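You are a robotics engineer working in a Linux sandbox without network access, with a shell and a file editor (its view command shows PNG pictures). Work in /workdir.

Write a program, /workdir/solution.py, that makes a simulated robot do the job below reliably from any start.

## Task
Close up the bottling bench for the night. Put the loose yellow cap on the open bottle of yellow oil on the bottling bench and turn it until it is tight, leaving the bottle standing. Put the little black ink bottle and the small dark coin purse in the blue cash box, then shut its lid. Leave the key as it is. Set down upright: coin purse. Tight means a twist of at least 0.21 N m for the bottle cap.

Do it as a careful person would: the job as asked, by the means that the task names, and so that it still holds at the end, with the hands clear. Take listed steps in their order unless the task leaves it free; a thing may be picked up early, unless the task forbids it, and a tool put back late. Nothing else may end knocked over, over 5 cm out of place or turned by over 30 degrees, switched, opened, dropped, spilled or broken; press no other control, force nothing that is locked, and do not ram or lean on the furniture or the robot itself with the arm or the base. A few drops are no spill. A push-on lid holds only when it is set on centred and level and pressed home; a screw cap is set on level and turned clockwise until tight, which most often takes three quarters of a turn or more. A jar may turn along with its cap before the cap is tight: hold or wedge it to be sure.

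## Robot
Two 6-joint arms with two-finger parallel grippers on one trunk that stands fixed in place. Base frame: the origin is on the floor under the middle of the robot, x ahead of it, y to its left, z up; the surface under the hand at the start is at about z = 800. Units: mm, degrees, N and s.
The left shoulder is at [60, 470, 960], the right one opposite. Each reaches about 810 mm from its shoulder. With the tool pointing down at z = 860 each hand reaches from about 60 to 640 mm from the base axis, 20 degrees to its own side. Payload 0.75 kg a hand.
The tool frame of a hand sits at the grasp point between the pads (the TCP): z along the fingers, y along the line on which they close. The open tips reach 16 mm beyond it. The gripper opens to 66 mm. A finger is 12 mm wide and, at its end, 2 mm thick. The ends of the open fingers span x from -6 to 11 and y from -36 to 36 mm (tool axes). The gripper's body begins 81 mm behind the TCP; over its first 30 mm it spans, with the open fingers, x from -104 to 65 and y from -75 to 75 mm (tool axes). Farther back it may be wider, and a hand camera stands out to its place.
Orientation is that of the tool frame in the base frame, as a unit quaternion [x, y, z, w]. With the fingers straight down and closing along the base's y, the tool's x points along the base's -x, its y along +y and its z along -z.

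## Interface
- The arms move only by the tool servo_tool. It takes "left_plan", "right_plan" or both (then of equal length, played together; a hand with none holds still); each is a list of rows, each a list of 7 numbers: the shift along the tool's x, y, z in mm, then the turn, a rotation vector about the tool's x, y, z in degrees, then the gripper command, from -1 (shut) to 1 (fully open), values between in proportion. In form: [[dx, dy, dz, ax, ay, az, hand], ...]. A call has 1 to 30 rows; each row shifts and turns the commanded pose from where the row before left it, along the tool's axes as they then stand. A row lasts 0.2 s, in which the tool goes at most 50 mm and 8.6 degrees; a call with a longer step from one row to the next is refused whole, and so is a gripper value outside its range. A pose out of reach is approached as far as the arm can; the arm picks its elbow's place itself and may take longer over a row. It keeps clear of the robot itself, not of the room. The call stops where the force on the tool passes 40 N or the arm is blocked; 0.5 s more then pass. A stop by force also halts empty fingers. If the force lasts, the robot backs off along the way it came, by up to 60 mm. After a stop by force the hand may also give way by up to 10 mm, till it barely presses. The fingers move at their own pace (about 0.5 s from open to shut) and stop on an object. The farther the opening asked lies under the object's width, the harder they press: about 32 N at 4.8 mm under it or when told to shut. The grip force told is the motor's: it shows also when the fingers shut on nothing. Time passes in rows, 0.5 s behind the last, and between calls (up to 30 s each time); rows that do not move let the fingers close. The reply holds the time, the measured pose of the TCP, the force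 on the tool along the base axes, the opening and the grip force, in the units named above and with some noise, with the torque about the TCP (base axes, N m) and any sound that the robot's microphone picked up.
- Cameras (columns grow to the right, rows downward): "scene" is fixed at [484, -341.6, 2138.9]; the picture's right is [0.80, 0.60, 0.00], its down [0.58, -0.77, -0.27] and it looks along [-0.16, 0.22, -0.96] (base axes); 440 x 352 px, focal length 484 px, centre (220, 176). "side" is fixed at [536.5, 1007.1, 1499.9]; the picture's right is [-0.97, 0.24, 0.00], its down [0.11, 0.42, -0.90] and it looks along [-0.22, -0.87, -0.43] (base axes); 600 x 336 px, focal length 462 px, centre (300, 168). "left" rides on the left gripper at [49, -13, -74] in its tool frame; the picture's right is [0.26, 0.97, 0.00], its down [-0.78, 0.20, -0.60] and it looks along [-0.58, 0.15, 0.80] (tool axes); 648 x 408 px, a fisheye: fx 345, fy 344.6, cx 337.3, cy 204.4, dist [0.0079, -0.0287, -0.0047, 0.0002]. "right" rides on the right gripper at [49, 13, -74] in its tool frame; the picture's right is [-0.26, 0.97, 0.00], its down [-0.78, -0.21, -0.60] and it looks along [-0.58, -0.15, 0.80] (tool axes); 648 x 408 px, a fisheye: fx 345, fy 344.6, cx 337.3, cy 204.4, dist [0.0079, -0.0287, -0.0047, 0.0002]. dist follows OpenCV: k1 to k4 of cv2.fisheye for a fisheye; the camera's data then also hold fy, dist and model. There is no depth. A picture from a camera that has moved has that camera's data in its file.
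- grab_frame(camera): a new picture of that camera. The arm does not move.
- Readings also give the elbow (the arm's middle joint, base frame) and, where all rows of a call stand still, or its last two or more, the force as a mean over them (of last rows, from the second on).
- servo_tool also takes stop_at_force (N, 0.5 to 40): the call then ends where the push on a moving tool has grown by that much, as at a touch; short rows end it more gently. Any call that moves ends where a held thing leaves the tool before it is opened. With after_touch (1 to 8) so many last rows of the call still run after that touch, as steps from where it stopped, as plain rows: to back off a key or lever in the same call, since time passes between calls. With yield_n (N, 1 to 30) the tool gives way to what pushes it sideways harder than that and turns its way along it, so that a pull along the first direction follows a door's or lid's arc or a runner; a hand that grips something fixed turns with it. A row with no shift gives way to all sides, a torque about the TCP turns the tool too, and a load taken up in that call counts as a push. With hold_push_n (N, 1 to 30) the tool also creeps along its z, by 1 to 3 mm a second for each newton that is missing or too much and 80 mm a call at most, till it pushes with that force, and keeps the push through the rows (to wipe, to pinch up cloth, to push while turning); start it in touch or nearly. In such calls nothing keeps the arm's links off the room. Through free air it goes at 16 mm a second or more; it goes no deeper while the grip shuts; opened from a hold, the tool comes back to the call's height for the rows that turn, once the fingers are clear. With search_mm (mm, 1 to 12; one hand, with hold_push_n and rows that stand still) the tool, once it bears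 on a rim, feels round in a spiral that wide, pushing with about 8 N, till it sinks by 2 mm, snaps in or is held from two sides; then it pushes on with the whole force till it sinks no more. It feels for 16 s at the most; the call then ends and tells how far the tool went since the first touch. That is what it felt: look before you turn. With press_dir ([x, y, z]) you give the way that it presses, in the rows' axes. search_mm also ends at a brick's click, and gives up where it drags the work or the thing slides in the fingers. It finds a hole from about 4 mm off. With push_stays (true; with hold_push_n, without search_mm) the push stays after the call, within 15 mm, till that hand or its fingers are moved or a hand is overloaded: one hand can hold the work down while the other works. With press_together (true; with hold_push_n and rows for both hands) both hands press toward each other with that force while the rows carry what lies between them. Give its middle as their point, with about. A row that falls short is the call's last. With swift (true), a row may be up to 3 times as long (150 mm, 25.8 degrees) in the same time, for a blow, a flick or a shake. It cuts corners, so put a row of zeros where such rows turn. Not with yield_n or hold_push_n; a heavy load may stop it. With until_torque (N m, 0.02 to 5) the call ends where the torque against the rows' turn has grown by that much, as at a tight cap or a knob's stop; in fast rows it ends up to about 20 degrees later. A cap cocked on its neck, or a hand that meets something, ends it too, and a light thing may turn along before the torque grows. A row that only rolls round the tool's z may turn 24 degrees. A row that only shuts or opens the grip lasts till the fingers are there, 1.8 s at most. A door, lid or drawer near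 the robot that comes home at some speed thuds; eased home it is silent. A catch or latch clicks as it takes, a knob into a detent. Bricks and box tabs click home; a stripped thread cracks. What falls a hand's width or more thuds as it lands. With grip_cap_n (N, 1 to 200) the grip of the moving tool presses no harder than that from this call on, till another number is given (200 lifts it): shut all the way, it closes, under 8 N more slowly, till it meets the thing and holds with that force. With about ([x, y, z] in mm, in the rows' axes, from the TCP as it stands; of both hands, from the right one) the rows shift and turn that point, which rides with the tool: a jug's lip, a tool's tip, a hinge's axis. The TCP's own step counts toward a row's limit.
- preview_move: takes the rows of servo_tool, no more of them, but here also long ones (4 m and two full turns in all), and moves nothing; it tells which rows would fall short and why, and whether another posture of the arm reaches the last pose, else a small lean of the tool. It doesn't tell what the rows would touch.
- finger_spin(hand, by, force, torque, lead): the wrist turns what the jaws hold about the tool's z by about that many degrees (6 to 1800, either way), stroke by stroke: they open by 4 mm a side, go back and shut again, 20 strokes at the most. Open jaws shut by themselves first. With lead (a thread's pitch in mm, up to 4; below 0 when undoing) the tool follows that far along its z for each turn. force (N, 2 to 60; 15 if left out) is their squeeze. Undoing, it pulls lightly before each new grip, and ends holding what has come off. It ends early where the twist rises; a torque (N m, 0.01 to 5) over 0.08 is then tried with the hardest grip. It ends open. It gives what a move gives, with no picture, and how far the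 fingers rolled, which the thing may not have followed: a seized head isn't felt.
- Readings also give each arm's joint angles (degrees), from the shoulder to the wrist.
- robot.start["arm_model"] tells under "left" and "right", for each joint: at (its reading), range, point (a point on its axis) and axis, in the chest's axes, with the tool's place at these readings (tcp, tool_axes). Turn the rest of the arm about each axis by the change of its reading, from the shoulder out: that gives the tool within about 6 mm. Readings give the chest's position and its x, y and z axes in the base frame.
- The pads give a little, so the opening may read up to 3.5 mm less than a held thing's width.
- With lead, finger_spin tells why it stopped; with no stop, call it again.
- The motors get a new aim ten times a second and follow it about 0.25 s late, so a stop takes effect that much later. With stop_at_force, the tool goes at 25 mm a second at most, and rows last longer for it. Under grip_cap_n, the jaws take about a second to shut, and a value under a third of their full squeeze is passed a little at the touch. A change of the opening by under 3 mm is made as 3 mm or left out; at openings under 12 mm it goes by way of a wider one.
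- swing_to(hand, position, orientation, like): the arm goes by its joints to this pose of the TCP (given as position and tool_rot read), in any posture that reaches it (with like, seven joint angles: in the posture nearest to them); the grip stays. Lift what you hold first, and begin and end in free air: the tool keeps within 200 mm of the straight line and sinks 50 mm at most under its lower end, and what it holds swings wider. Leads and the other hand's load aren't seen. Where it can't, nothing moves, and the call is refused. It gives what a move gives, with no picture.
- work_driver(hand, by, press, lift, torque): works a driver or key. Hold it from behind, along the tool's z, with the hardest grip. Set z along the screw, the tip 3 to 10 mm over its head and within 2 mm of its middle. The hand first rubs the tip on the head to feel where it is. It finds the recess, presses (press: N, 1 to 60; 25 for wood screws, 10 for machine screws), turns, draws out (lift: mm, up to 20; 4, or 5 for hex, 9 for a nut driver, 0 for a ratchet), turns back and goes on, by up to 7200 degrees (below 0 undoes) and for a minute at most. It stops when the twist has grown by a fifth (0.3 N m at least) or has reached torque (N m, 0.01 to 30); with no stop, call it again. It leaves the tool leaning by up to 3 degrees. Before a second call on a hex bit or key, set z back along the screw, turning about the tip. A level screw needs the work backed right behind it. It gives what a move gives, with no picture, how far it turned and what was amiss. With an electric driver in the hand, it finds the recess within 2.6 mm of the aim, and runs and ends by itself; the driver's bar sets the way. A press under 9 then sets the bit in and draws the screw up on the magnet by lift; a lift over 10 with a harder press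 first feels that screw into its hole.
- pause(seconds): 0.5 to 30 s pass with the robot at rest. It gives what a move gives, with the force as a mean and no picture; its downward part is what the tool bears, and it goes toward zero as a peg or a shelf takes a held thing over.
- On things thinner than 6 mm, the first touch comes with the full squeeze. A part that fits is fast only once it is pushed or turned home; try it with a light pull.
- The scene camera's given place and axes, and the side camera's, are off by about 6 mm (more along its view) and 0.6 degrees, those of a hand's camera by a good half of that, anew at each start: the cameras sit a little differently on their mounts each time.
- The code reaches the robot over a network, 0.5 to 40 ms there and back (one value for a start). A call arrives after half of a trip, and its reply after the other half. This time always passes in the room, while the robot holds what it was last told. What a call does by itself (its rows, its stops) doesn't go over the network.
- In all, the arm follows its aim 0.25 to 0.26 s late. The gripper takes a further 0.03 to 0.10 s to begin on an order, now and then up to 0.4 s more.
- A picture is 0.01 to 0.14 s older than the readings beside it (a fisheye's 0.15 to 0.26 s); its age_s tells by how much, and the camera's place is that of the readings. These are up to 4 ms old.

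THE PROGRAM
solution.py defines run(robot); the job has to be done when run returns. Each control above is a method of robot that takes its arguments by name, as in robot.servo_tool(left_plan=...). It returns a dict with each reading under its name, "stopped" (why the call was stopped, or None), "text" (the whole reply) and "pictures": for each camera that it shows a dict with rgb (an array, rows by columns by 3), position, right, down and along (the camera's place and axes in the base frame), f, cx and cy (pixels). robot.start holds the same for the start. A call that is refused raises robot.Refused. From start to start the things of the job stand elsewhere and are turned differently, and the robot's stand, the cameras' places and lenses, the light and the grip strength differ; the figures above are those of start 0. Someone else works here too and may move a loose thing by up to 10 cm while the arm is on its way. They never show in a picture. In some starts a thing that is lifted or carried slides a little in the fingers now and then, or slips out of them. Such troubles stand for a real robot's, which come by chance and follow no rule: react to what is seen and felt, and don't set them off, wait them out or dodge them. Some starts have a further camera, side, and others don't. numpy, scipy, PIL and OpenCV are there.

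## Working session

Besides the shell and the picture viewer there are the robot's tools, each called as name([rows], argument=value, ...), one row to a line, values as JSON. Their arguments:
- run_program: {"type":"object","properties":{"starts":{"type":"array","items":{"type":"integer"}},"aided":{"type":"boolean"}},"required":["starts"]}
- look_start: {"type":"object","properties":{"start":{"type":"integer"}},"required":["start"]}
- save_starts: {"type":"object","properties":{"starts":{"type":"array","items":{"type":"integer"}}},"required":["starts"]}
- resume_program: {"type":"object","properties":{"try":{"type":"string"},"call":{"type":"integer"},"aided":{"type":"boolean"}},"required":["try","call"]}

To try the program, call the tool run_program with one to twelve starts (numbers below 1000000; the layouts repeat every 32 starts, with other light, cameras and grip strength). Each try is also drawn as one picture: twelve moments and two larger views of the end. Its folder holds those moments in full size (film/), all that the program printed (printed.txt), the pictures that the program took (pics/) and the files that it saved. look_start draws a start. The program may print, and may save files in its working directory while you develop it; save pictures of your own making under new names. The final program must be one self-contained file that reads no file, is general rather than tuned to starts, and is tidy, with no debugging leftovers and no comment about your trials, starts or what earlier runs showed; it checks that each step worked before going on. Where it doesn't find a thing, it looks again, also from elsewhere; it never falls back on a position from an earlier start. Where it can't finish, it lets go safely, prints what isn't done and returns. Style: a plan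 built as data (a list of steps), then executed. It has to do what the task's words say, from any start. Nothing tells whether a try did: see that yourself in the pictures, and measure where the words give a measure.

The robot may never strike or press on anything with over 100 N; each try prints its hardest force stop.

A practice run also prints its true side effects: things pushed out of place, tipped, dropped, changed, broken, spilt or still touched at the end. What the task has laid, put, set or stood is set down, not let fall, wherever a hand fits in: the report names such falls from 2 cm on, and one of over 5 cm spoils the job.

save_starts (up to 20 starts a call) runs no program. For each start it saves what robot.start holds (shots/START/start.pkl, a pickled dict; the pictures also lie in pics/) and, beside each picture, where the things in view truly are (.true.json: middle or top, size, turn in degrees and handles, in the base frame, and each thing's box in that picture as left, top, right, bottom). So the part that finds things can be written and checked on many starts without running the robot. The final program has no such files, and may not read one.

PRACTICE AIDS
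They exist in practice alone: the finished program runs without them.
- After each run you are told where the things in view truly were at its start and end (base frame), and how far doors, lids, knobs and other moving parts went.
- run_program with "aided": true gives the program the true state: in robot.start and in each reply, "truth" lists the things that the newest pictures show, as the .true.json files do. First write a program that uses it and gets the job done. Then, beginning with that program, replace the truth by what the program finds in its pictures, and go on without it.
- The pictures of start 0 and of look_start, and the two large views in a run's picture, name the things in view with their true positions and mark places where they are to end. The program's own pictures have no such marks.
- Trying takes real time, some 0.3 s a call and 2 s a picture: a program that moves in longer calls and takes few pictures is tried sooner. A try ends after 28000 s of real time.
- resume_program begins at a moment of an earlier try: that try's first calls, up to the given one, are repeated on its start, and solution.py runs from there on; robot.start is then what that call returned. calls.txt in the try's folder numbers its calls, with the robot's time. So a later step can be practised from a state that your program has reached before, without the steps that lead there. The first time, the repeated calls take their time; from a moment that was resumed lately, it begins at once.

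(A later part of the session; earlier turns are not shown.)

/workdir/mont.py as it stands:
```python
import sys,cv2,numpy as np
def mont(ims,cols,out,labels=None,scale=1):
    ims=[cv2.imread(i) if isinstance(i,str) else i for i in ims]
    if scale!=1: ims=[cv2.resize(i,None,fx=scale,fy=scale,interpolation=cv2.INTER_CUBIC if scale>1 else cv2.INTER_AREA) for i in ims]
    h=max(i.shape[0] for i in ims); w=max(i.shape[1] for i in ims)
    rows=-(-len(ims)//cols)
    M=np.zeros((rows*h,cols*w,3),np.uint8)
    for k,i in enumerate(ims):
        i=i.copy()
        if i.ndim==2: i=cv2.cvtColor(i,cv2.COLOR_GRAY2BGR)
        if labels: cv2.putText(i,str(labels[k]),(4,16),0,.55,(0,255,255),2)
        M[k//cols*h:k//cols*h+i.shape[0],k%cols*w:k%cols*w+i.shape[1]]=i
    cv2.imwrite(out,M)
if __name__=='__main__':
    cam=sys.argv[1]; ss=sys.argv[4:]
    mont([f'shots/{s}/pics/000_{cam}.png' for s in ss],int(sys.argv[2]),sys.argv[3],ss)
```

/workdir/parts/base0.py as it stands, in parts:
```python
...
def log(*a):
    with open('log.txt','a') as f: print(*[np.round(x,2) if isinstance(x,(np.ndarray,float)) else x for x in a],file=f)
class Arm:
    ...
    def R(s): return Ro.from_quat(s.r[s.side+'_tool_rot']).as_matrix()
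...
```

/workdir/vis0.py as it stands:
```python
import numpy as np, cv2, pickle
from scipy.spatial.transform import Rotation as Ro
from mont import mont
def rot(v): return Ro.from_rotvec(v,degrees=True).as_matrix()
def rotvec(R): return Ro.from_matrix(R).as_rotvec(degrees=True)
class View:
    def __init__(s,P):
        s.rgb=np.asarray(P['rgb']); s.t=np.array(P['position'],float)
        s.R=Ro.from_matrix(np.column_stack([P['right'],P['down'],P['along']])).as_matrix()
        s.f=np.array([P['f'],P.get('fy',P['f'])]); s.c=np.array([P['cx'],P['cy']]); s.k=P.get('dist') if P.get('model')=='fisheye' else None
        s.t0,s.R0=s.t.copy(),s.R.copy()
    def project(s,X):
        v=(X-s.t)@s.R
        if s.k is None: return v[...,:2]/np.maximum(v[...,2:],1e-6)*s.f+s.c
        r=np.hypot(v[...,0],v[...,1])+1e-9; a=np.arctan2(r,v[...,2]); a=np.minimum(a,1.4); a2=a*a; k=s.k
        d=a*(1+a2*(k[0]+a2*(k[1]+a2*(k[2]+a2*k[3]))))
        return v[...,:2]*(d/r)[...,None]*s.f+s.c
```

View /workdir/v/a.png

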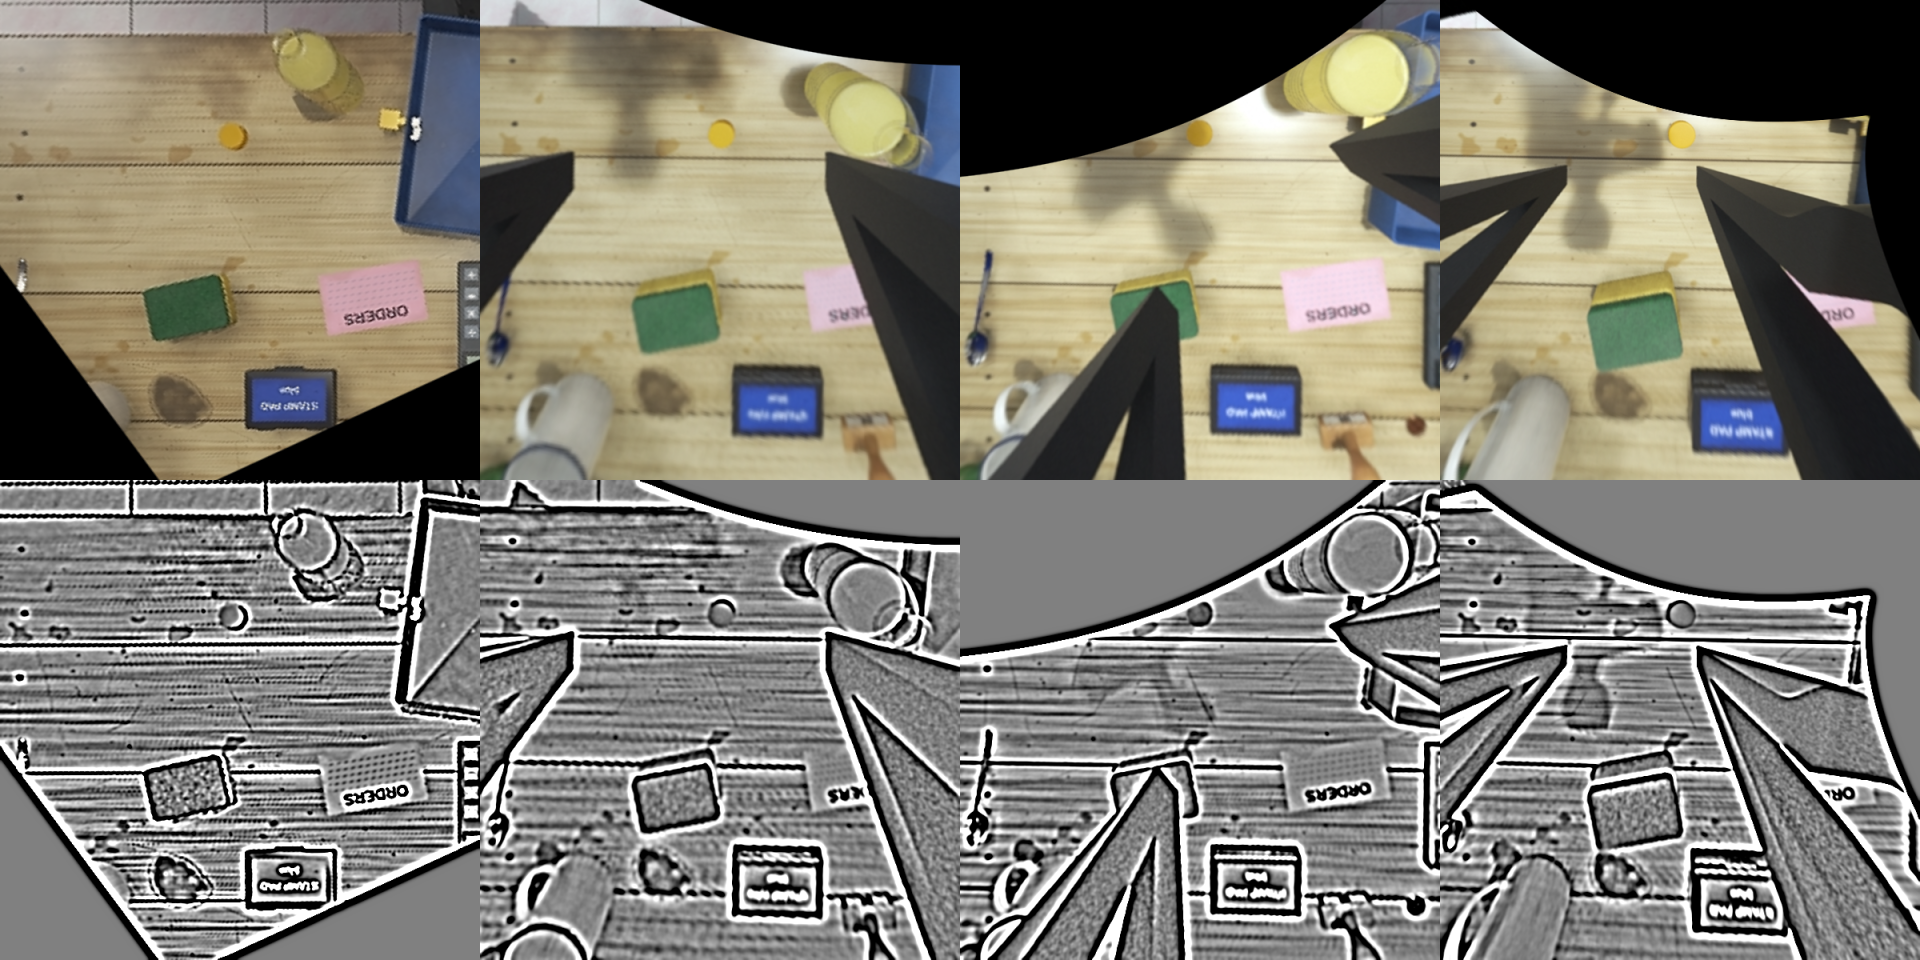

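```bash
cd /workdir; cat > vis1.py <<'E'
from vis0 import *
TZ=800.; MM=1.5
XS=np.arange(220,960,MM); YS=np.arange(-760,800,MM)
GRID=np.stack([*np.meshgrid(XS,YS,indexing='ij'),np.full((len(XS),len(YS)),TZ)],-1).astype(np.float32)
def blur(a,s): return cv2.GaussianBlur(a,(0,0),s)
def wood_mask(rgb):
    c=blur(rgb.astype(np.float32),1.5)+4
    u=np.log(c[...,0]/c[...,1]); v=np.log(c[...,2]/c[...,1])
    m=(u>-0.02)&(u<0.3)&(v<-0.08)&(v>-0.75)&(c[...,1]>50)&(c.min(2)<250)&(u+0.25*v>-0.075)
    m=cv2.morphologyEx(m.astype(np.uint8),cv2.MORPH_CLOSE,np.ones((5,5),np.uint8))
    m=cv2.morphologyEx(m,cv2.MORPH_OPEN,np.ones((7,7),np.uint8))
    return cv2.erode(m,np.ones((9,9),np.uint8),borderValue=0)
def ortho(v):
    if not hasattr(v,'wood'):
        v.wood=wood_mask(v.rgb); v.gray=np.log(v.rgb.astype(np.float32)@np.float32([.25,.35,.4])+8)
    uv=v.project(GRID).astype(np.float32)
    d=GRID-v.t; steep=-d[...,2]>0.42*np.linalg.norm(d,axis=2)
    m=(cv2.remap(v.wood,uv,None,cv2.INTER_NEAREST)*steep).astype(np.float32)
    px=MM*v.f[0]/(v.t[2]-TZ)
    g=cv2.remap(blur(v.gray,0.3*px) if px>1.6 else v.gray,uv,None,cv2.INTER_LINEAR)
    b=blur(g*m,0.8)/(blur(m,0.8)+1e-4)-blur(g*m,3)/(blur(m,3)+1e-4)
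    v.tex=np.tanh(b/0.04)*m; v.m=m; v.tR,v.tt=v.R.copy(),v.t.copy()
def match(a,b,reach,half=16,stride=20):
    r=int(np.ceil(reach/MM)); both=cv2.blur(a.m*b.m,(2*half+1,)*2); out=[]; e=half+r
    for i in range(e,len(XS)-e,stride):
        for j in range(e,len(YS)-e,stride):
            if both[i,j]<0.55: continue
            w=(a.m*b.m if 0 else a.m)[i-half:i+half+1,j-half:j+half+1]
            T=a.tex[i-half:i+half+1,j-half:j+half+1]
            S=cv2.matchTemplate(b.tex[i-e:i+e+1,j-e:j+e+1],T,cv2.TM_CCORR)
            N=cv2.matchTemplate(b.tex[i-e:i+e+1,j-e:j+e+1]**2,w,cv2.TM_CCORR)
            S=S/np.sqrt((np.maximum(N,0)+1)*(T*T).sum()+1e-6)
            k,l=np.unravel_index(S.argmax(),S.shape); c=S[k,l]
            if c<0.5 or not(0<k<2*r and 0<l<2*r): continue
            s=S[k-1:k+2,l-1:l+2].astype(float)
            g=np.array([s[2,1]-s[0,1],s[1,2]-s[1,0]])/2; x=(s[2,2]+s[0,0]-s[0,2]-s[2,0])/4
            H=-np.array([[s[2,1]+s[0,1]-2*c,x],[x,s[1,2]+s[1,0]-2*c]])
            ev,V=np.linalg.eigh(H)
            if ev[0]<=1e-4: continue
            d=np.linalg.solve(H,g)
            if abs(d).max()>1.5: continue
            Pa=np.array([XS[i],YS[j],TZ]); Pb=Pa+np.r_[(np.array([k-r,l-r])+d)*MM,0]
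            W=(V*(ev/0.3)**0.75).T/(0.15+0.6*(1-c))
            out.append(((Pa-a.tt)@a.tR,(Pb-b.tt)@b.tR,W))
    if len(out)<4: return None
    return a,b,*[np.array(x) for x in zip(*out)]
def skew(v):
    S=np.zeros(v.shape+(3,)); S[...,0,1]=-v[...,2];S[...,0,2]=v[...,1];S[...,1,0]=v[...,2];S[...,1,2]=-v[...,0];S[...,2,0]=-v[...,1];S[...,2,1]=v[...,0]; return S
def hit(v,rays):
    d=rays@v.R.T; d=d*((TZ-v.t[2])/d[:,2])[:,None]
    A=np.zeros((len(d),2,3)); A[:,0,0]=A[:,1,1]=1; A[:,:,2]=-d[:,:2]/d[:,2:]
    return (v.t+d)[:,:2],np.concatenate([A,-A@skew(d)*np.pi/180],2)
def adjust(views,links,scales=(30,15,8,4,2,1.5,1.5,1.5)):
    ix={id(v):6*i for i,v in enumerate(views)}; n=6*len(views)
    for sc in scales:
        H=np.zeros((n,n)); g=np.zeros(n); allr=[]
        for v in views:
            i=ix[id(v)]; w=1/np.array(v.sig)**2
            H[i:i+6,i:i+6]+=np.diag(w); g[i:i+6]+=w*np.r_[v.t-v.t0,rotvec(v.R@v.R0.T)]
        for a,b,ra,rb,W in links:
            pa,Ja=hit(a,ra); pb,Jb=hit(b,rb)
            r=(W@(pa-pb)[...,None])[...,0]; w=1/(1+(r*r).sum(1)/sc**2); allr.append(np.linalg.norm(r,axis=1))
            J=(W@np.concatenate([Ja,-Jb],2)*w[:,None,None]).reshape(-1,12); r=(r*w[:,None]).ravel()
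            I=[(ix[id(v)]+k,o+k) for v,o in((a,0),(b,6)) if id(v) in ix for k in range(6)]; I,K=map(list,zip(*I))
            H[np.ix_(I,I)]+=J[:,K].T@J[:,K]; g[I]+=J[:,K].T@r
        d=-np.linalg.solve(H,g)
        for v in views:
            i=ix[id(v)]; v.t=v.t+d[i:i+3]; v.R=rot(d[i+3:i+6])@v.R
    return np.concatenate(allr) if allr else np.zeros(1),H
if __name__=='__main__':
  import sys,time
  np.set_printoptions(precision=2,suppress=True,linewidth=200)
  for run in sys.argv[1:]:
    D=pickle.load(open(run+'/data.pkl','rb')); t0=time.time()
    sc=View(D['log'][0]['pic']); sc.sig=[4,4,8,.4,.4,.4]; ortho(sc); V=[sc]; links=[]
    for l in D['log'][2:]:
        v=View(l['pic']); v.l=l; v.sig=[20]*3+[5]*3
        for reach,half,stride,scl in((45,28,24,(60,30,15,8,4,2)),(9,16,20,(8,4,2,1.5))):
            ortho(v); best=sorted(V,key=lambda u:-(u.m*v.m).sum())[:3]
            new=[m for m in(match(v,u,reach,half,stride) for u in best) if m]
            r,H=adjust([v],new,scl)
        V.append(v); links+=new; adjust(V,links,(4,2,1.5))
    for it in range(2):
        for v in V: ortho(v)
        links=[]
        for i,v in enumerate(V):
            links+=[m for m in(match(v,u,4.5) for u in V[:i] if (u.m*v.m).sum()>12000) if m]
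        r,H=adjust(V,links,(3,2,1.5,1.5)); print(len(r),np.median(r),time.time()-t0)
    out=[]
    for v in V[1:]:
        s=v.l['cam']; p=np.array(v.l['r'][s+'_position']); tcp=v.t+v.R@v.R0.T@(p-v.t0)
        out.append(dict(side=s,r=v.l['r'],t=v.t,R=v.R,t0=v.t0,R0=v.R0))
        if run==sys.argv[1]: print(s,p,np.round(v.l['r'][s+'_joint angles']).astype(int),'dTCP',tcp-p,'dR',rotvec(v.R@v.R0.T))
    print('scene',sc.t-sc.t0,rotvec(sc.R@sc.R0.T))
    pickle.dump(out,open(run+'/ba.pkl','wb'))
E
python3 vis1.py runs/004_start3 runs/004_start14 runs/004_start15
```

```text
29800 0.47877703713588504 68.69385504722595
23029 0.5502779003649176 91.56138753890991
right [ 325.8 -423.  1149.3] [ 10 -14   0  88   0 107  10] dTCP [ 40.96  49.93 -79.55] dR [-0.94  0.37  0.22]
right [ 326.8 -323.4 1150.8] [ 28  -8   0  82   0 106  28] dTCP [ 41.2   30.95 -79.54] dR [-0.86  0.25  0.23]
right [ 327.3 -223.5 1130.9] [ 42   2   0  73   0 104  43] dTCP [ 41.46  11.85 -75.73] dR [-0.79  0.15  0.24]
right [ 417.4 -220.7 1110.8] [ 35  17   0  57   0 106  35] dTCP [ 24.08  11.6  -72.03] dR [-0.84  0.21  0.21]
right [ 424.2 -317.8 1122.2] [ 22   9   0  66   0 105  23] dTCP [ 22.62  29.8  -74.65] dR [-0.91  0.28  0.23]
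right [ 477.9 -320.8 1109.8] [ 19  19   0  54   1 107  20] dTCP [ 12.66  30.43 -72.03] dR [-0.9   0.34  0.22]
right [ 424.2 -320.7 1102.4] [ 22   8   0  71   1 102 -17] dTCP [ 19.5   38.94 -71.1 ] dR [-0.91 -0.06  0.26]
right [ 352.6 -299.4 1105.5] [ 30  -3   0  84   0  99 -49] dTCP [ 24.84  39.09 -71.43] dR [-0.66 -0.44  0.32]
right [ 417.3 -401.3 1109.1] [ 11   2   0  78   0 100 -70] dTCP [ 12.37  58.74 -72.21] dR [-0.75 -0.31  0.3 ]
right [ 348.5 -252.9 1107.5] [ 37   1   0  79   0 100  -3] dTCP [ 33.96  26.37 -71.46] dR [-0.84 -0.17  0.28]
right [ 351.7 -298.  1105.6] [30 -3  0 85  0 99 70] dTCP [ 29.15  28.22 -78.22] dR [-0.89 -0.99  0.23]
right [ 417.4 -299.5 1110.9] [ 25   8   0  70   0 102 105] dTCP [ 12.87  12.36 -72.96] dR [-0.33  0.53  0.28]
right [ 383.  -299.2 1073.6] [28  2  0 85  0 94 28] dTCP [ 30.05  26.12 -65.74] dR [-0.88  0.22  0.33]
right [ 417.9 -390.  1077.2] [12  2  0 84  0 94 12] dTCP [ 23.22  43.3  -66.21] dR [-0.94  0.35  0.34]
right [ 419.7 -389.8 1004.8] [12  2  0 98  0 79 12] dTCP [ 22.89  43.27 -52.45] dR [-0.95  0.34  0.45]
right [ 420.5 -389.2  945.1] [ 12   6   0 106   0  68  12] dTCP [ 22.67  43.24 -41.37] dR [-0.95  0.34  0.53]
right [ 422.2 -388.9  895.3] [ 12  10   0 110   0  59  12] dTCP [ 22.19  43.35 -31.9 ] dR [-0.93  0.32  0.61]
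right [ 421.3 -389.1 1089.7] [12  3  0 80  0 98 12] dTCP [ 22.68  43.12 -68.68] dR [-0.92  0.37  0.3 ]
right [ 421.3 -389.1 1089.7] [12  3  0 80  0 98 12] dTCP [ 22.64  43.12 -68.75] dR [-0.93  0.36  0.3 ]
right [ 421.3 -389.1 1089.7] [12  3  0 80  0 98 12] dTCP [ 22.63  43.26 -68.81] dR [-0.96  0.36  0.3 ]
right [ 421.3 -389.1 1089.7] [12  3  0 80  0 98 12] dTCP [ 22.55  43.25 -68.92] dR [-0.98  0.33  0.29]
right [ 421.3 -389.4 1089.7] [12  3  0 80  0 98 12] dTCP [ 22.57  43.27 -68.8 ] dR [-0.95  0.35  0.3 ]
left [ 325.8  423.4 1150.2] [  9 -14   0  88   1 107  10] dTCP [  40.86  -34.54 -158.62] dR [4.29 0.39 0.58]
left [ 326.5  323.3 1151.2] [ 28  -8   0  82   1 106  29] dTCP [  42.9   -14.06 -158.48] dR [ 4.04 -1.02  0.61]
left [ 327.2  223.4 1132.5] [ 42   3   0  73   1 105  43] dTCP [  43.39   21.99 -152.23] dR [ 3.71 -2.01  0.49]
left [ 417.8  220.9 1112.5] [ 35  18   0  56   1 106  35] dTCP [   8.29   21.68 -144.58] dR [ 3.88 -1.42  0.63]
left [ 423.   319.1 1121.5] [ 22   9   0  66   1 106  23] dTCP [   5.12  -13.94 -148.11] dR [ 4.24 -0.65  0.5 ]
left [ 478.   321.  1110.7] [ 19  20   0  53   1 107  20] dTCP [ -14.93  -15.44 -144.11] dR [ 4.18 -0.34  0.7 ]
left [ 423.5  319.7 1101.7] [ 22   8   0  72   1 101 -18] dTCP [   4.78  -26.4  -141.66] dR [ 4.6  -0.44  0.23]
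left [ 352.8  300.  1105.6] [ 30  -3   0  85   1  99 -50] dTCP [  24.22  -27.26 -143.91] dR [ 4.77 -1.1   0.06]
left [ 416.9  401.9 1109.6] [ 10   1   0  79   1 100 -69] dTCP [  -1.36  -65.94 -144.84] dR [4.97 0.42 0.22]
left [ 348.9  252.3 1111.7] [ 37   1   0  79   1 100  -3] dTCP [  34.59   -1.35 -145.04] dR [ 4.18 -1.43 -0.  ]
left [ 352.9  299.3 1104.6] [30 -3  0 84  1 99 70] dTCP [  24.99   20.52 -141.34] dR [ 4.17 -1.61  0.05]
left [ 418.1  300.8 1110.9] [ 25   8   0  70   1 102 105] dTCP [ -11.63   21.11 -143.46] dR [ 4.27 -1.42  0.2 ]
left [ 383.2  300.3 1073.7] [27  2  0 85  1 94 28] dTCP [  21.36   10.64 -130.49] dR [ 4.37 -1.14 -0.38]
left [ 501.   223.3 1081.8] [ 29  38   0  29   1 114  29] dTCP [ -24.4    36.15 -134.14] dR [ 3.9  -0.8   1.24]
left [502.  220.9 984.5] [29 33  0 56  1 93 29] dTCP [-24.43  38.13 -97.74] dR [ 4.28 -1.24 -0.5 ]
left [499.6 220.5 929.3] [29 33  0 66  1 82 29] dTCP [-23.42  38.17 -77.32] dR [ 4.13 -1.19 -1.33]
left [500.8 218.6 895.4] [29 34  0 72  1 74 29] dTCP [0. 0. 0.] dR [ 0. -0.  0.]
left [ 501.   219.2 1086.1] [ 29  43   0  17   1 120  30] dTCP [ -25.88   22.32 -136.29] dR [ 3.51 -0.75  1.88]
left [ 501.   219.1 1086.1] [ 29  43   0  17   1 120  30] dTCP [ -25.88   22.49 -136.32] dR [ 3.5  -0.75  1.89]
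left [ 501.   219.  1086.1] [ 29  43   0  17   1 120  30] dTCP [ -25.82   22.48 -136.38] dR [ 3.51 -0.77  1.89]
left [ 500.9  219.  1086.1] [ 29  43   0  17   1 120  30] dTCP [ -25.75   22.47 -136.36] dR [ 3.51 -0.74  1.89]
left [ 500.   220.4 1092.6] [ 29  43   0  16   1 121  30] dTCP [ -25.85   21.83 -138.89] dR [ 3.45 -0.7   1.98]
scene [ -22.14  -32.13 -193.49] [-0.02 -0.13 -0.43]
37884 0.4580685915427871 55.84510397911072
24041 0.5582676402294388 86.10613298416138
scene [ -26.85   -5.07 -203.8 ] [-0.11 -0.3  -0.71]
37909 0.5130801043424327 77.51626110076904
30396 0.6027884363652359 123.70831489562988
scene [ -12.46   20.51 -254.45] [-0.8   0.6   0.43]
```

```bash
cd /workdir; python3 - <<'E'
s=open('vis1.py').read()
s=s.replace("            J=(W@np.concatenate","            e=(pa-pb)/(a.t[2]+b.t[2]-2*TZ); Ja[:,:,2]-=e; Jb[:,:,2]+=e\n            J=(W@np.concatenate")
s=s.replace("for u in V[:i] if (u.m*v.m).sum()>12000)","for u in V[:1]+V[1:i][i%3::3]+V[i-1:i] if i and (u.m*v.m).sum()>9000)")
open('vis1.py','w').write(s)
E
(python3 vis1.py runs/004_start14 > o14.txt; python3 vis1.py runs/004_start15 > o15.txt) & python3 vis1.py runs/004_start3 | grep -v '1089.7\|1086.1'; wait; tail -1 o14.txt o15.txt
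```

```text
27143 0.5444306159301449 53.01653480529785
27261 0.5477635824958113 75.67911744117737
right [ 325.8 -423.  1149.3] [ 10 -14   0  88   0 107  10] dTCP [ 4.28 -1.03  2.88] dR [-1.    0.24  0.19]
right [ 326.8 -323.4 1150.8] [ 28  -8   0  82   0 106  28] dTCP [ 4.7  -0.41  3.02] dR [-0.94  0.11  0.19]
right [ 327.3 -223.5 1130.9] [ 42   2   0  73   0 104  43] dTCP [ 5.19 -0.01  2.9 ] dR [-0.86  0.03  0.2 ]
right [ 417.4 -220.7 1110.8] [ 35  17   0  57   0 106  35] dTCP [5.39 0.36 2.89] dR [-0.92  0.08  0.18]
right [ 424.2 -317.8 1122.2] [ 22   9   0  66   0 105  23] dTCP [ 5.37 -0.42  2.81] dR [-0.99  0.15  0.2 ]
right [ 477.9 -320.8 1109.8] [ 19  19   0  54   1 107  20] dTCP [ 5.58 -0.47  2.86] dR [-0.99  0.17  0.19]
right [ 424.2 -320.7 1102.4] [ 22   8   0  71   1 102 -17] dTCP [2.37 2.22 2.49] dR [-1.   -0.19  0.22]
right [ 352.6 -299.4 1105.5] [ 30  -3   0  84   0  99 -49] dTCP [-2.55  2.27  2.34] dR [-0.76 -0.58  0.27]
right [ 417.3 -401.3 1109.1] [ 11   2   0  78   0 100 -70] dTCP [-2.69  1.46  2.56] dR [-0.83 -0.45  0.26]
right [ 348.5 -252.9 1107.5] [ 37   1   0  79   0 100  -3] dTCP [2.05 2.84 2.62] dR [-0.92 -0.3   0.23]
right [ 351.7 -298.  1105.6] [30 -3  0 85  0 99 70] dTCP [ 5.66 -5.    2.47] dR [-0.68  0.35  0.32]
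right [ 417.4 -299.5 1110.9] [ 25   8   0  70   0 102 105] dTCP [ 3.77 -9.06  2.12] dR [-0.37  0.44  0.25]
right [ 383.  -299.2 1073.6] [28  2  0 85  0 94 28] dTCP [ 4.99 -0.46  2.15] dR [-0.94  0.11  0.3 ]
right [ 417.9 -390.  1077.2] [12  2  0 84  0 94 12] dTCP [ 4.66 -1.21  2.49] dR [-1.02  0.23  0.3 ]
right [ 419.7 -389.8 1004.8] [12  2  0 98  0 79 12] dTCP [ 4.59 -1.41  1.95] dR [-1.01  0.24  0.42]
right [ 420.5 -389.2  945.1] [ 12   6   0 106   0  68  12] dTCP [ 4.56 -1.59  1.29] dR [-0.97  0.25  0.51]
right [ 422.2 -388.9  895.3] [ 12  10   0 110   0  59  12] dTCP [ 4.41 -1.48  1.06] dR [-0.92  0.25  0.59]
left [ 325.8  423.4 1150.2] [  9 -14   0  88   1 107  10] dTCP [0.67 8.36 0.64] dR [4.16 0.37 0.66]
left [ 326.5  323.3 1151.2] [ 28  -8   0  82   1 106  29] dTCP [3.05 7.04 0.04] dR [ 3.96 -1.13  0.71]
left [ 327.2  223.4 1132.5] [ 42   3   0  73   1 105  43] dTCP [ 3.81  4.67 -0.79] dR [ 3.62 -2.08  0.57]
left [ 417.8  220.9 1112.5] [ 35  18   0  56   1 106  35] dTCP [ 2.25  2.65 -0.59] dR [ 3.82 -1.51  0.74]
left [ 423.   319.1 1121.5] [ 22   9   0  66   1 106  23] dTCP [1.94 3.92 0.2 ] dR [ 4.17 -0.72  0.61]
left [ 478.   321.  1110.7] [ 19  20   0  53   1 107  20] dTCP [ 1.81  3.14 -0.12] dR [ 4.12 -0.44  0.81]
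left [ 423.5  319.7 1101.7] [ 22   8   0  72   1 101 -18] dTCP [ 3.61  5.14 -0.08] dR [ 4.52 -0.53  0.32]
left [ 352.8  300.  1105.6] [ 30  -3   0  85   1  99 -50] dTCP [ 6.44  5.39 -0.64] dR [ 4.73 -1.18  0.18]
left [ 416.9  401.9 1109.6] [ 10   1   0  79   1 100 -69] dTCP [4.28 5.49 0.09] dR [4.9  0.32 0.32]
left [ 348.9  252.3 1111.7] [ 37   1   0  79   1 100  -3] dTCP [ 5.09  5.47 -0.86] dR [ 4.11 -1.55  0.09]
left [ 352.9  299.3 1104.6] [30 -3  0 84  1 99 70] dTCP [ 2.36  4.55 -0.66] dR [ 4.06 -1.62  0.13]
left [ 418.1  300.8 1110.9] [ 25   8   0  70   1 102 105] dTCP [ 1.42  0.89 -0.43] dR [ 4.19 -1.51  0.33]
left [ 383.2  300.3 1073.7] [27  2  0 85  1 94 28] dTCP [ 3.05  6.1  -0.59] dR [ 4.26 -1.18 -0.29]
left [ 501.   223.3 1081.8] [ 29  38   0  29   1 114  29] dTCP [ 0.88  0.96 -1.4 ] dR [ 3.81 -0.85  1.38]
left [502.  220.9 984.5] [29 33  0 56  1 93 29] dTCP [ 2.29  2.2  -1.27] dR [ 4.2  -1.27 -0.37]
left [499.6 220.5 929.3] [29 33  0 66  1 82 29] dTCP [ 2.22  2.61 -2.03] dR [ 4.14 -1.22 -1.17]
left [500.8 218.6 895.4] [29 34  0 72  1 74 29] dTCP [ 2.29  2.42 -2.19] dR [ 4.08 -1.19 -1.59]
left [ 500.   220.4 1092.6] [ 29  43   0  16   1 121  30] dTCP [-1.94  2.04 -2.76] dR [ 3.42 -0.8   2.11]
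scene [-4.21  1.6   4.8 ] [ 0.04 -0.3  -0.43]tail: option used in invalid context -- 1
```

```bash
cd /workdir; cat > fitk.py <<'E'
from vis0 import *
import sys
np.set_printoptions(precision=2,suppress=True,linewidth=200)
def fk(M,q):
    R=np.eye(3);t=np.array([0,0,960.]);ax=[];pt=[]
    for i in(0,1,3,4,5,6):
        a=R@M['axis'][i]; p=R@M['point'][i]+t; ax.append(a);pt.append(p)
        Q=rot(a*(q[i]-M['at'][i])); R=Q@R; t=Q@(t-p)+p
    return R@M['tcp']+t,R@np.array(M['tool_axes']).T,np.array(ax),np.array(pt)
for run in sys.argv[1:]:
    D=pickle.load(open(run+'/data.pkl','rb')); B=pickle.load(open(run+'/ba.pkl','rb'))
    for side in('right','left'):
        M=D['start']['arm_model'][side]; A=[];y=[];E=[]
        for b in B:
            if b['side']!=side: continue
            q=b['r'][side+'_joint angles']; p,R,ax,pt=fk(M,q); E.append(np.r_[p-b['r'][side+'_position'],rotvec(R@Ro.from_quat(b['r'][side+'_tool_rot']).as_matrix().T)])
            J=np.vstack([(np.cross(ax,b['t0']-pt)*np.pi/180).T,ax.T])
            tau=np.array([ax[i]@np.cross(sum(w*(x-pt[i]) for w,x,k in((1,pt[2],1),(1,pt[3],2),(1,pt[4],3),(1.5,pt[5],5)) if k>=i),[0,0,-1]) for i in range(6)])/1000
            A.append(np.hstack([J,J[:,1:3]*tau[1:3],np.eye(6)[:,:3],np.kron(np.eye(2),R)])); y.append(np.r_[b['t']-b['t0'],rotvec(b['R']@b['R0'].T)])
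        A=np.array(A);y=np.array(y); w=1/np.array([.3]*3+[.05]*3); sig=np.array([2]*6+[1,1]+[5]*3+[3]*3+[.4]*3)
        Aw=(A*w[:,None]).reshape(-1,A.shape[2]); x=np.linalg.solve(Aw.T@Aw+np.diag(sig**-2.),Aw.T@(y*w).ravel())
        r=y-A@x
        print(run,side,'q',x[:6],'sag',x[6:8],'base',x[8:11],'mount',x[11:]); print('   rms',r.std(0),'max',abs(r).max(0),'raw',y.mean(0),'fk',abs(np.array(E)).max(0))
E
python3 fitk.py runs/004_start3 runs/004_start14 runs/004_start15
```

```text
runs/004_start3 right q [ 0.    0.16  0.39 -0.5  -0.   -0.24] sag [ 0.04 -0.54] base [-1.91 -2.66  2.13] mount [-5.85  3.7  -1.26  0.5   0.24 -0.08]
   rms [0.28 0.31 0.49 0.04 0.02 0.02] max [0.57 0.72 1.17 0.09 0.06 0.06] raw [ 4.04  0.16  2.41 -0.93  0.1   0.28] fk [0.37 0.67 0.3  0.12 0.15 0.15]
runs/004_start3 left q [ 1.39  0.22 -1.1  -4.7   1.46  0.84] sag [0.1  0.11] base [ 2.42 -3.85 -1.83] mount [ 0.9   2.64  1.04  0.4   0.33 -0.07]
   rms [0.47 0.6  0.48 0.09 0.07 0.13] max [1.17 1.12 1.   0.15 0.14 0.24] raw [ 0.74 -1.98 -2.31  4.01 -0.98  0.62] fk [0.34 0.65 0.52 0.08 0.15 0.14]
runs/004_start14 right q [-1.07  0.1  -0.25  1.76  1.14 -1.91] sag [-0.02 -0.2 ] base [-0.5   6.19  0.15] mount [ 0.51 -0.16  0.55  0.34 -0.42 -0.07]
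   rms [0.28 0.2  0.33 0.02 0.02 0.05] max [0.73 0.46 0.9  0.04 0.04 0.18] raw [-1.15  1.73  2.55  1.02  0.97  1.13] fk [0.56 0.39 0.67 0.13 0.16 0.09]
runs/004_start14 left q [-0.58 -0.12  1.08  4.16  0.05  0.53] sag [-0.07 -1.02] base [ 8.31  9.84 -3.23] mount [-0.13  1.48  0.9   0.22 -0.15 -0.04]
   rms [0.27 0.24 0.2  0.04 0.05 0.05] max [0.68 0.59 0.53 0.13 0.12 0.12] raw [ 5.69  7.25 -1.53 -3.81  1.58  0.34] fk [0.44 0.48 0.72 0.1  0.2  0.13]
runs/004_start15 right q [-1.77 -1.21  0.57  0.67  0.78 -0.28] sag [-0.02 -0.12] base [ 5.75  0.85 -8.32] mount [ 4.24  1.54 -2.03  0.51 -0.39 -0.24]
   rms [2.21 4.83 0.78 0.27 0.35 0.1 ] max [ 5.42 13.47  2.08  0.69  1.56  0.28] raw [ 0.11 -8.54 -0.6   0.19 -0.1  -1.18] fk [0.29 0.57 0.48 0.11 0.19 0.11]
runs/004_start15 left q [ 0.3  -0.15  0.2  -1.07  2.12 -3.39] sag [-0.05  0.09] base [ 5.16  0.18 -0.31] mount [-1.48  0.39 -1.84  0.23  0.11  0.13]
   rms [0.37 0.27 0.37 0.08 0.04 0.04] max [1.05 0.56 0.77 0.27 0.08 0.1 ] raw [ 1.01  5.81  2.44  1.67  1.57 -3.68] fk [0.52 0.58 0.52 0.17 0.12 0.1 ]
```

```bash
cd /workdir; grep right o15.txt | cut -c1-130; python3 - <<'E'
from vis0 import *
D=pickle.load(open('runs/004_start14/data.pkl','rb'))
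ims=[]
for side in('right','left'):
  L=[l for l in D['log'] if l['cam']==side]
  for i in (21,19,20):
    l=L[i]; v=View(l['pic']); p=np.array(l['r'][side+'_position']); R=Ro.from_quat(l['r'][side+'_tool_rot']).as_matrix(); w=l['r'][side+'_grip_width']
    if i==21: print((v.t-p)@R,R.T@v.R)
    im=((v.rgb[...,::-1]/255.)**.55*255).astype(np.uint8)
    im=cv2.resize(im[80:280,190:490],None,fx=2.2,fy=2.2,interpolation=cv2.INTER_CUBIC)
    for x,y,z in [(a,b*w/2,16) for a in(-6,6) for b in(-1,1)]+[(0,0,0)]:
        u=(v.project(p+R@[x,y,z])-[190,80])*2.2; cv2.circle(im,tuple(int(k) for k in u),2,(0,0,255),-1)
    ims.append(im)
mont(ims,3,'v/a.png')
E
```

```text
right [ 326.2 -421.9 1151.4] [ 10 -14   0  88   1 107  10] dTCP [ 0.78  7.88 -1.36] dR [ 0.08 -0.36 -1.15]
right [ 328.5 -322.4 1150. ] [ 28  -8   0  81   1 106  28] dTCP [ 0.71 -6.27 -0.74] dR [ 0.26 -0.14 -1.13]
right [ 329.4 -226.9 1131. ] [ 42   2   0  73   1 104  42] dTCP [ 0.28 -6.76 -0.35] dR [ 0.33 -0.03 -1.14]
right [ 418.  -222.7 1110.4] [ 34  17   0  57   1 106  34] dTCP [ -0.03 -16.81   0.14] dR [ 0.32 -0.06 -1.13]
right [ 423.3 -317.3 1123.7] [ 22   9   0  66   1 106  23] dTCP [  0.51 -16.22  -0.43] dR [ 0.21 -0.15 -1.13]
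right [ 477.4 -320.2 1109.6] [ 19  20   0  54   1 107  20] dTCP [ -0.06 -16.23  -0.6 ] dR [ 0.15 -0.19 -1.14]
right [ 423.2 -321.  1102.8] [ 22   8   0  71   1 102 -18] dTCP [  0.27 -15.58  -1.04] dR [ 0.19 -0.3  -1.18]
right [ 354.9 -300.9 1106.9] [ 30  -3   0  84   1  99 -50] dTCP [ -0.28 -16.49  -0.51] dR [ 0.45 -0.43 -1.15]
right [ 418.5 -401.7 1109.8] [ 10   2   0  78   1 100 -70] dTCP [ -0.48 -15.52  -1.22] dR [ 0.31 -0.56 -1.17]
right [ 351.2 -252.4 1105.3] [ 36   2   0  79   1 100  -4] dTCP [  0.07 -16.1   -0.53] dR [ 0.33 -0.25 -1.19]
right [ 353.2 -298.1 1106. ] [30 -3  0 84  1 99 70] dTCP [  0.55 -17.44  -0.68] dR [ 0.35  0.03 -1.12]
right [ 417.4 -301.3 1111.1] [ 25   8   0  70   1 102 105] dTCP [-3.36 -2.98  0.76] dR [-0.57  2.27 -1.05]
right [ 382.6 -299.3 1074.4] [28  2  0 85  1 94 28] dTCP [ 0.27 -6.48 -0.38] dR [ 0.2  -0.16 -1.34]
right [ 373.7 -339.3 1073.6] [22 -3  0 91  1 93 22] dTCP [ 0.32 -5.85 -0.65] dR [ 0.18 -0.18 -1.2 ]
right [ 370.8 -339.7 1001.3] [ 22  -3   0 105   1  78  22] dTCP [ 0.11 -6.32  0.03] dR [ 0.22 -0.19 -1.25]
right [ 371.3 -339.5  946. ] [ 22   0   0 113   1  67  22] dTCP [-0.31 -6.29  0.14] dR [ 0.18 -0.22 -1.3 ]
right [ 371.2 -337.8  897. ] [ 23   4   0 118   1  58  22] dTCP [-0.17 -6.36  0.3 ] dR [ 0.15 -0.2  -1.33]
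right [ 371.2 -339.9 1092.1] [22 -3  0 88  1 97 22] dTCP [ 0.67 -6.24 -0.39] dR [ 0.18 -0.18 -1.17]
right [ 371.2 -339.9 1092.1] [22 -3  0 88  1 97 22] dTCP [ 0.66 -6.2  -0.43] dR [ 0.17 -0.18 -1.17]
right [ 371.2 -339.9 1092.1] [22 -3  0 88  1 97 22] dTCP [ 0.64 -6.27 -0.43] dR [ 0.18 -0.18 -1.17]
right [ 371.2 -339.9 1092.1] [22 -3  0 88  1 97 22] dTCP [ 0.49 -6.2  -0.61] dR [ 0.17 -0.22 -1.17]
right [ 371.  -340.  1092.1] [22 -3  0 88  1 97 22] dTCP [ 0.65 -6.26 -0.59] dR [ 0.18 -0.2  -1.17]
[ 47.4038219   11.83691986 -73.4053472 ] [[-0.25615085 -0.77639394 -0.57584649]
 [ 0.96663125 -0.20775977 -0.14986631]
 [-0.00328244 -0.5950196   0.80370449]]
[ 48.9257454  -11.94166108 -74.28706595] [[ 0.25585728 -0.77602661 -0.57647181]
 [ 0.96671259  0.20418379  0.15419385]
 [-0.00195233 -0.59673418  0.80243661]]
```

View /workdir/v/a.png

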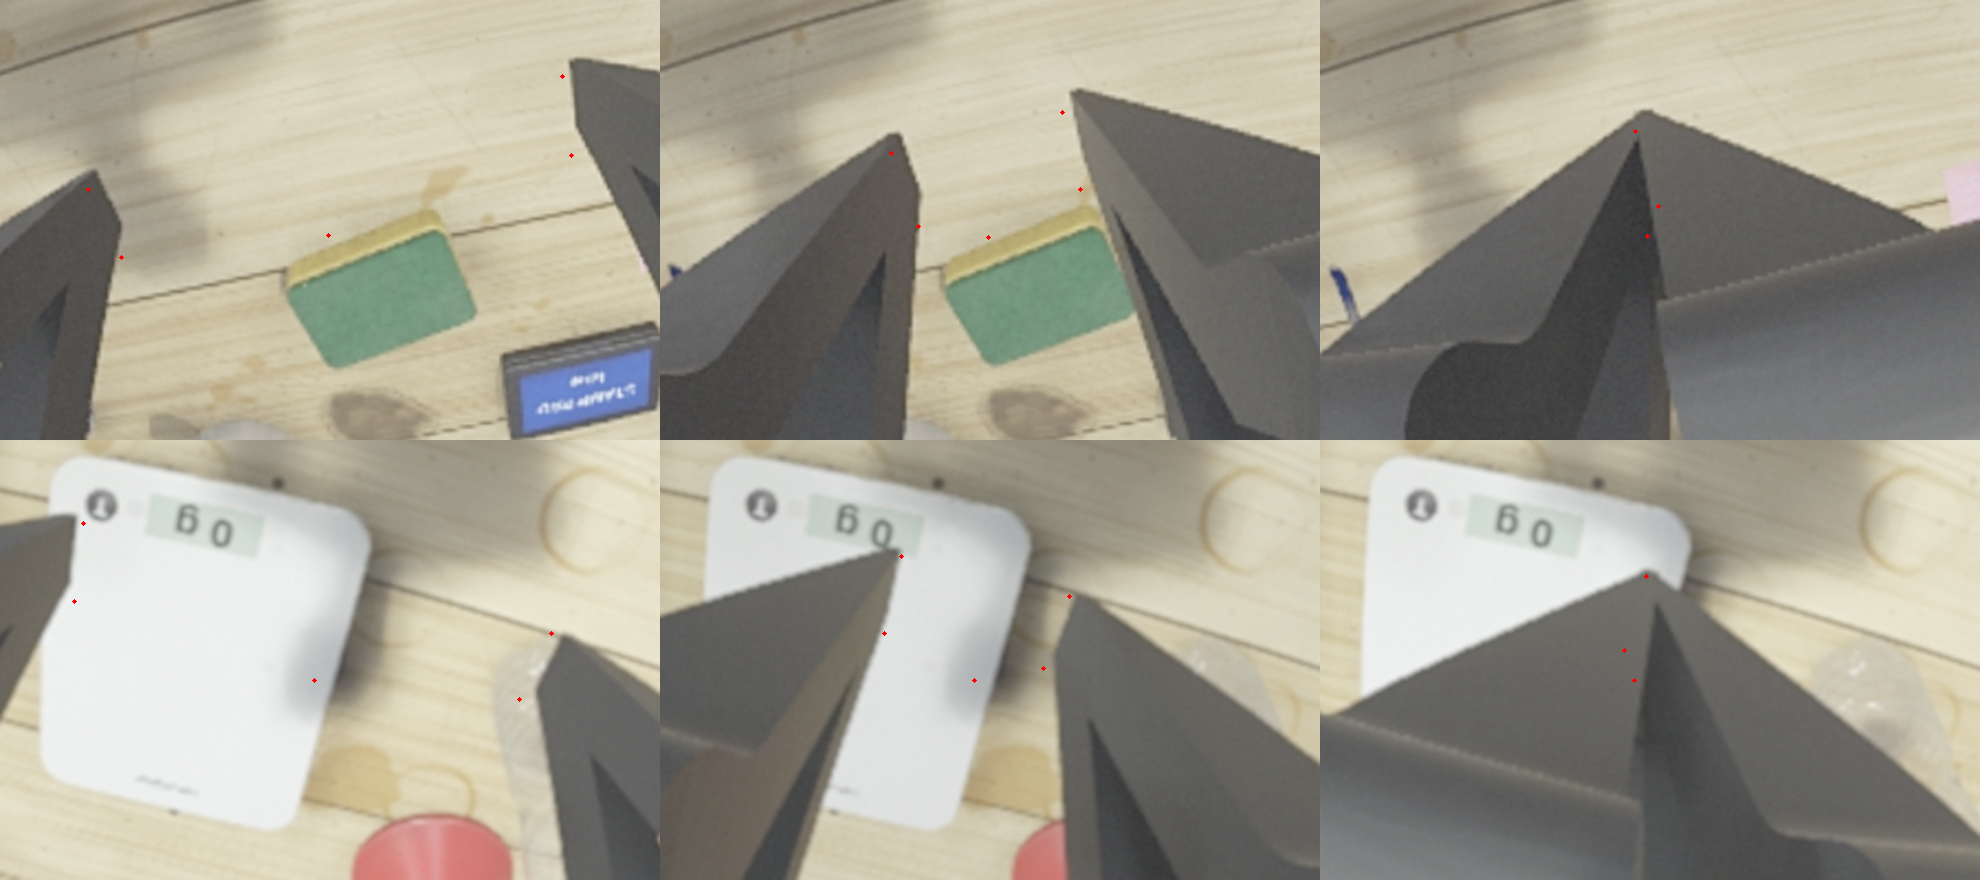

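```bash
cd /workdir; python3 - <<'E'
from vis1 import *
D=pickle.load(open('runs/004_start15/data.pkl','rb'))
L=[l for l in D['log'] if l['cam']=='right']
a=[];b=[];c=[]
for P in [D['log'][0]['pic'],L[0]['pic'],L[2]['pic'],L[3]['pic']]:
    v=View(P); ortho(v); o=cv2.remap(v.rgb,v.project(GRID).astype(np.float32),None,cv2.INTER_LINEAR)
    a.append(o[:420,60:520,::-1]); b.append(np.clip(128+v.tex*127,0,255).astype(np.uint8)[:420,60:520])
    w=v.tex-cv2.GaussianBlur(v.tex,(0,0),sigmaX=5,sigmaY=.1)/(cv2.GaussianBlur(v.m,(0,0),sigmaX=5,sigmaY=.1)+1e-4)
    c.append(np.clip(128+w*v.m*300,0,255).astype(np.uint8)[:420,60:520])
mont(a+b+c,4,'v/a.png')
E
```

```text
(no output)
```

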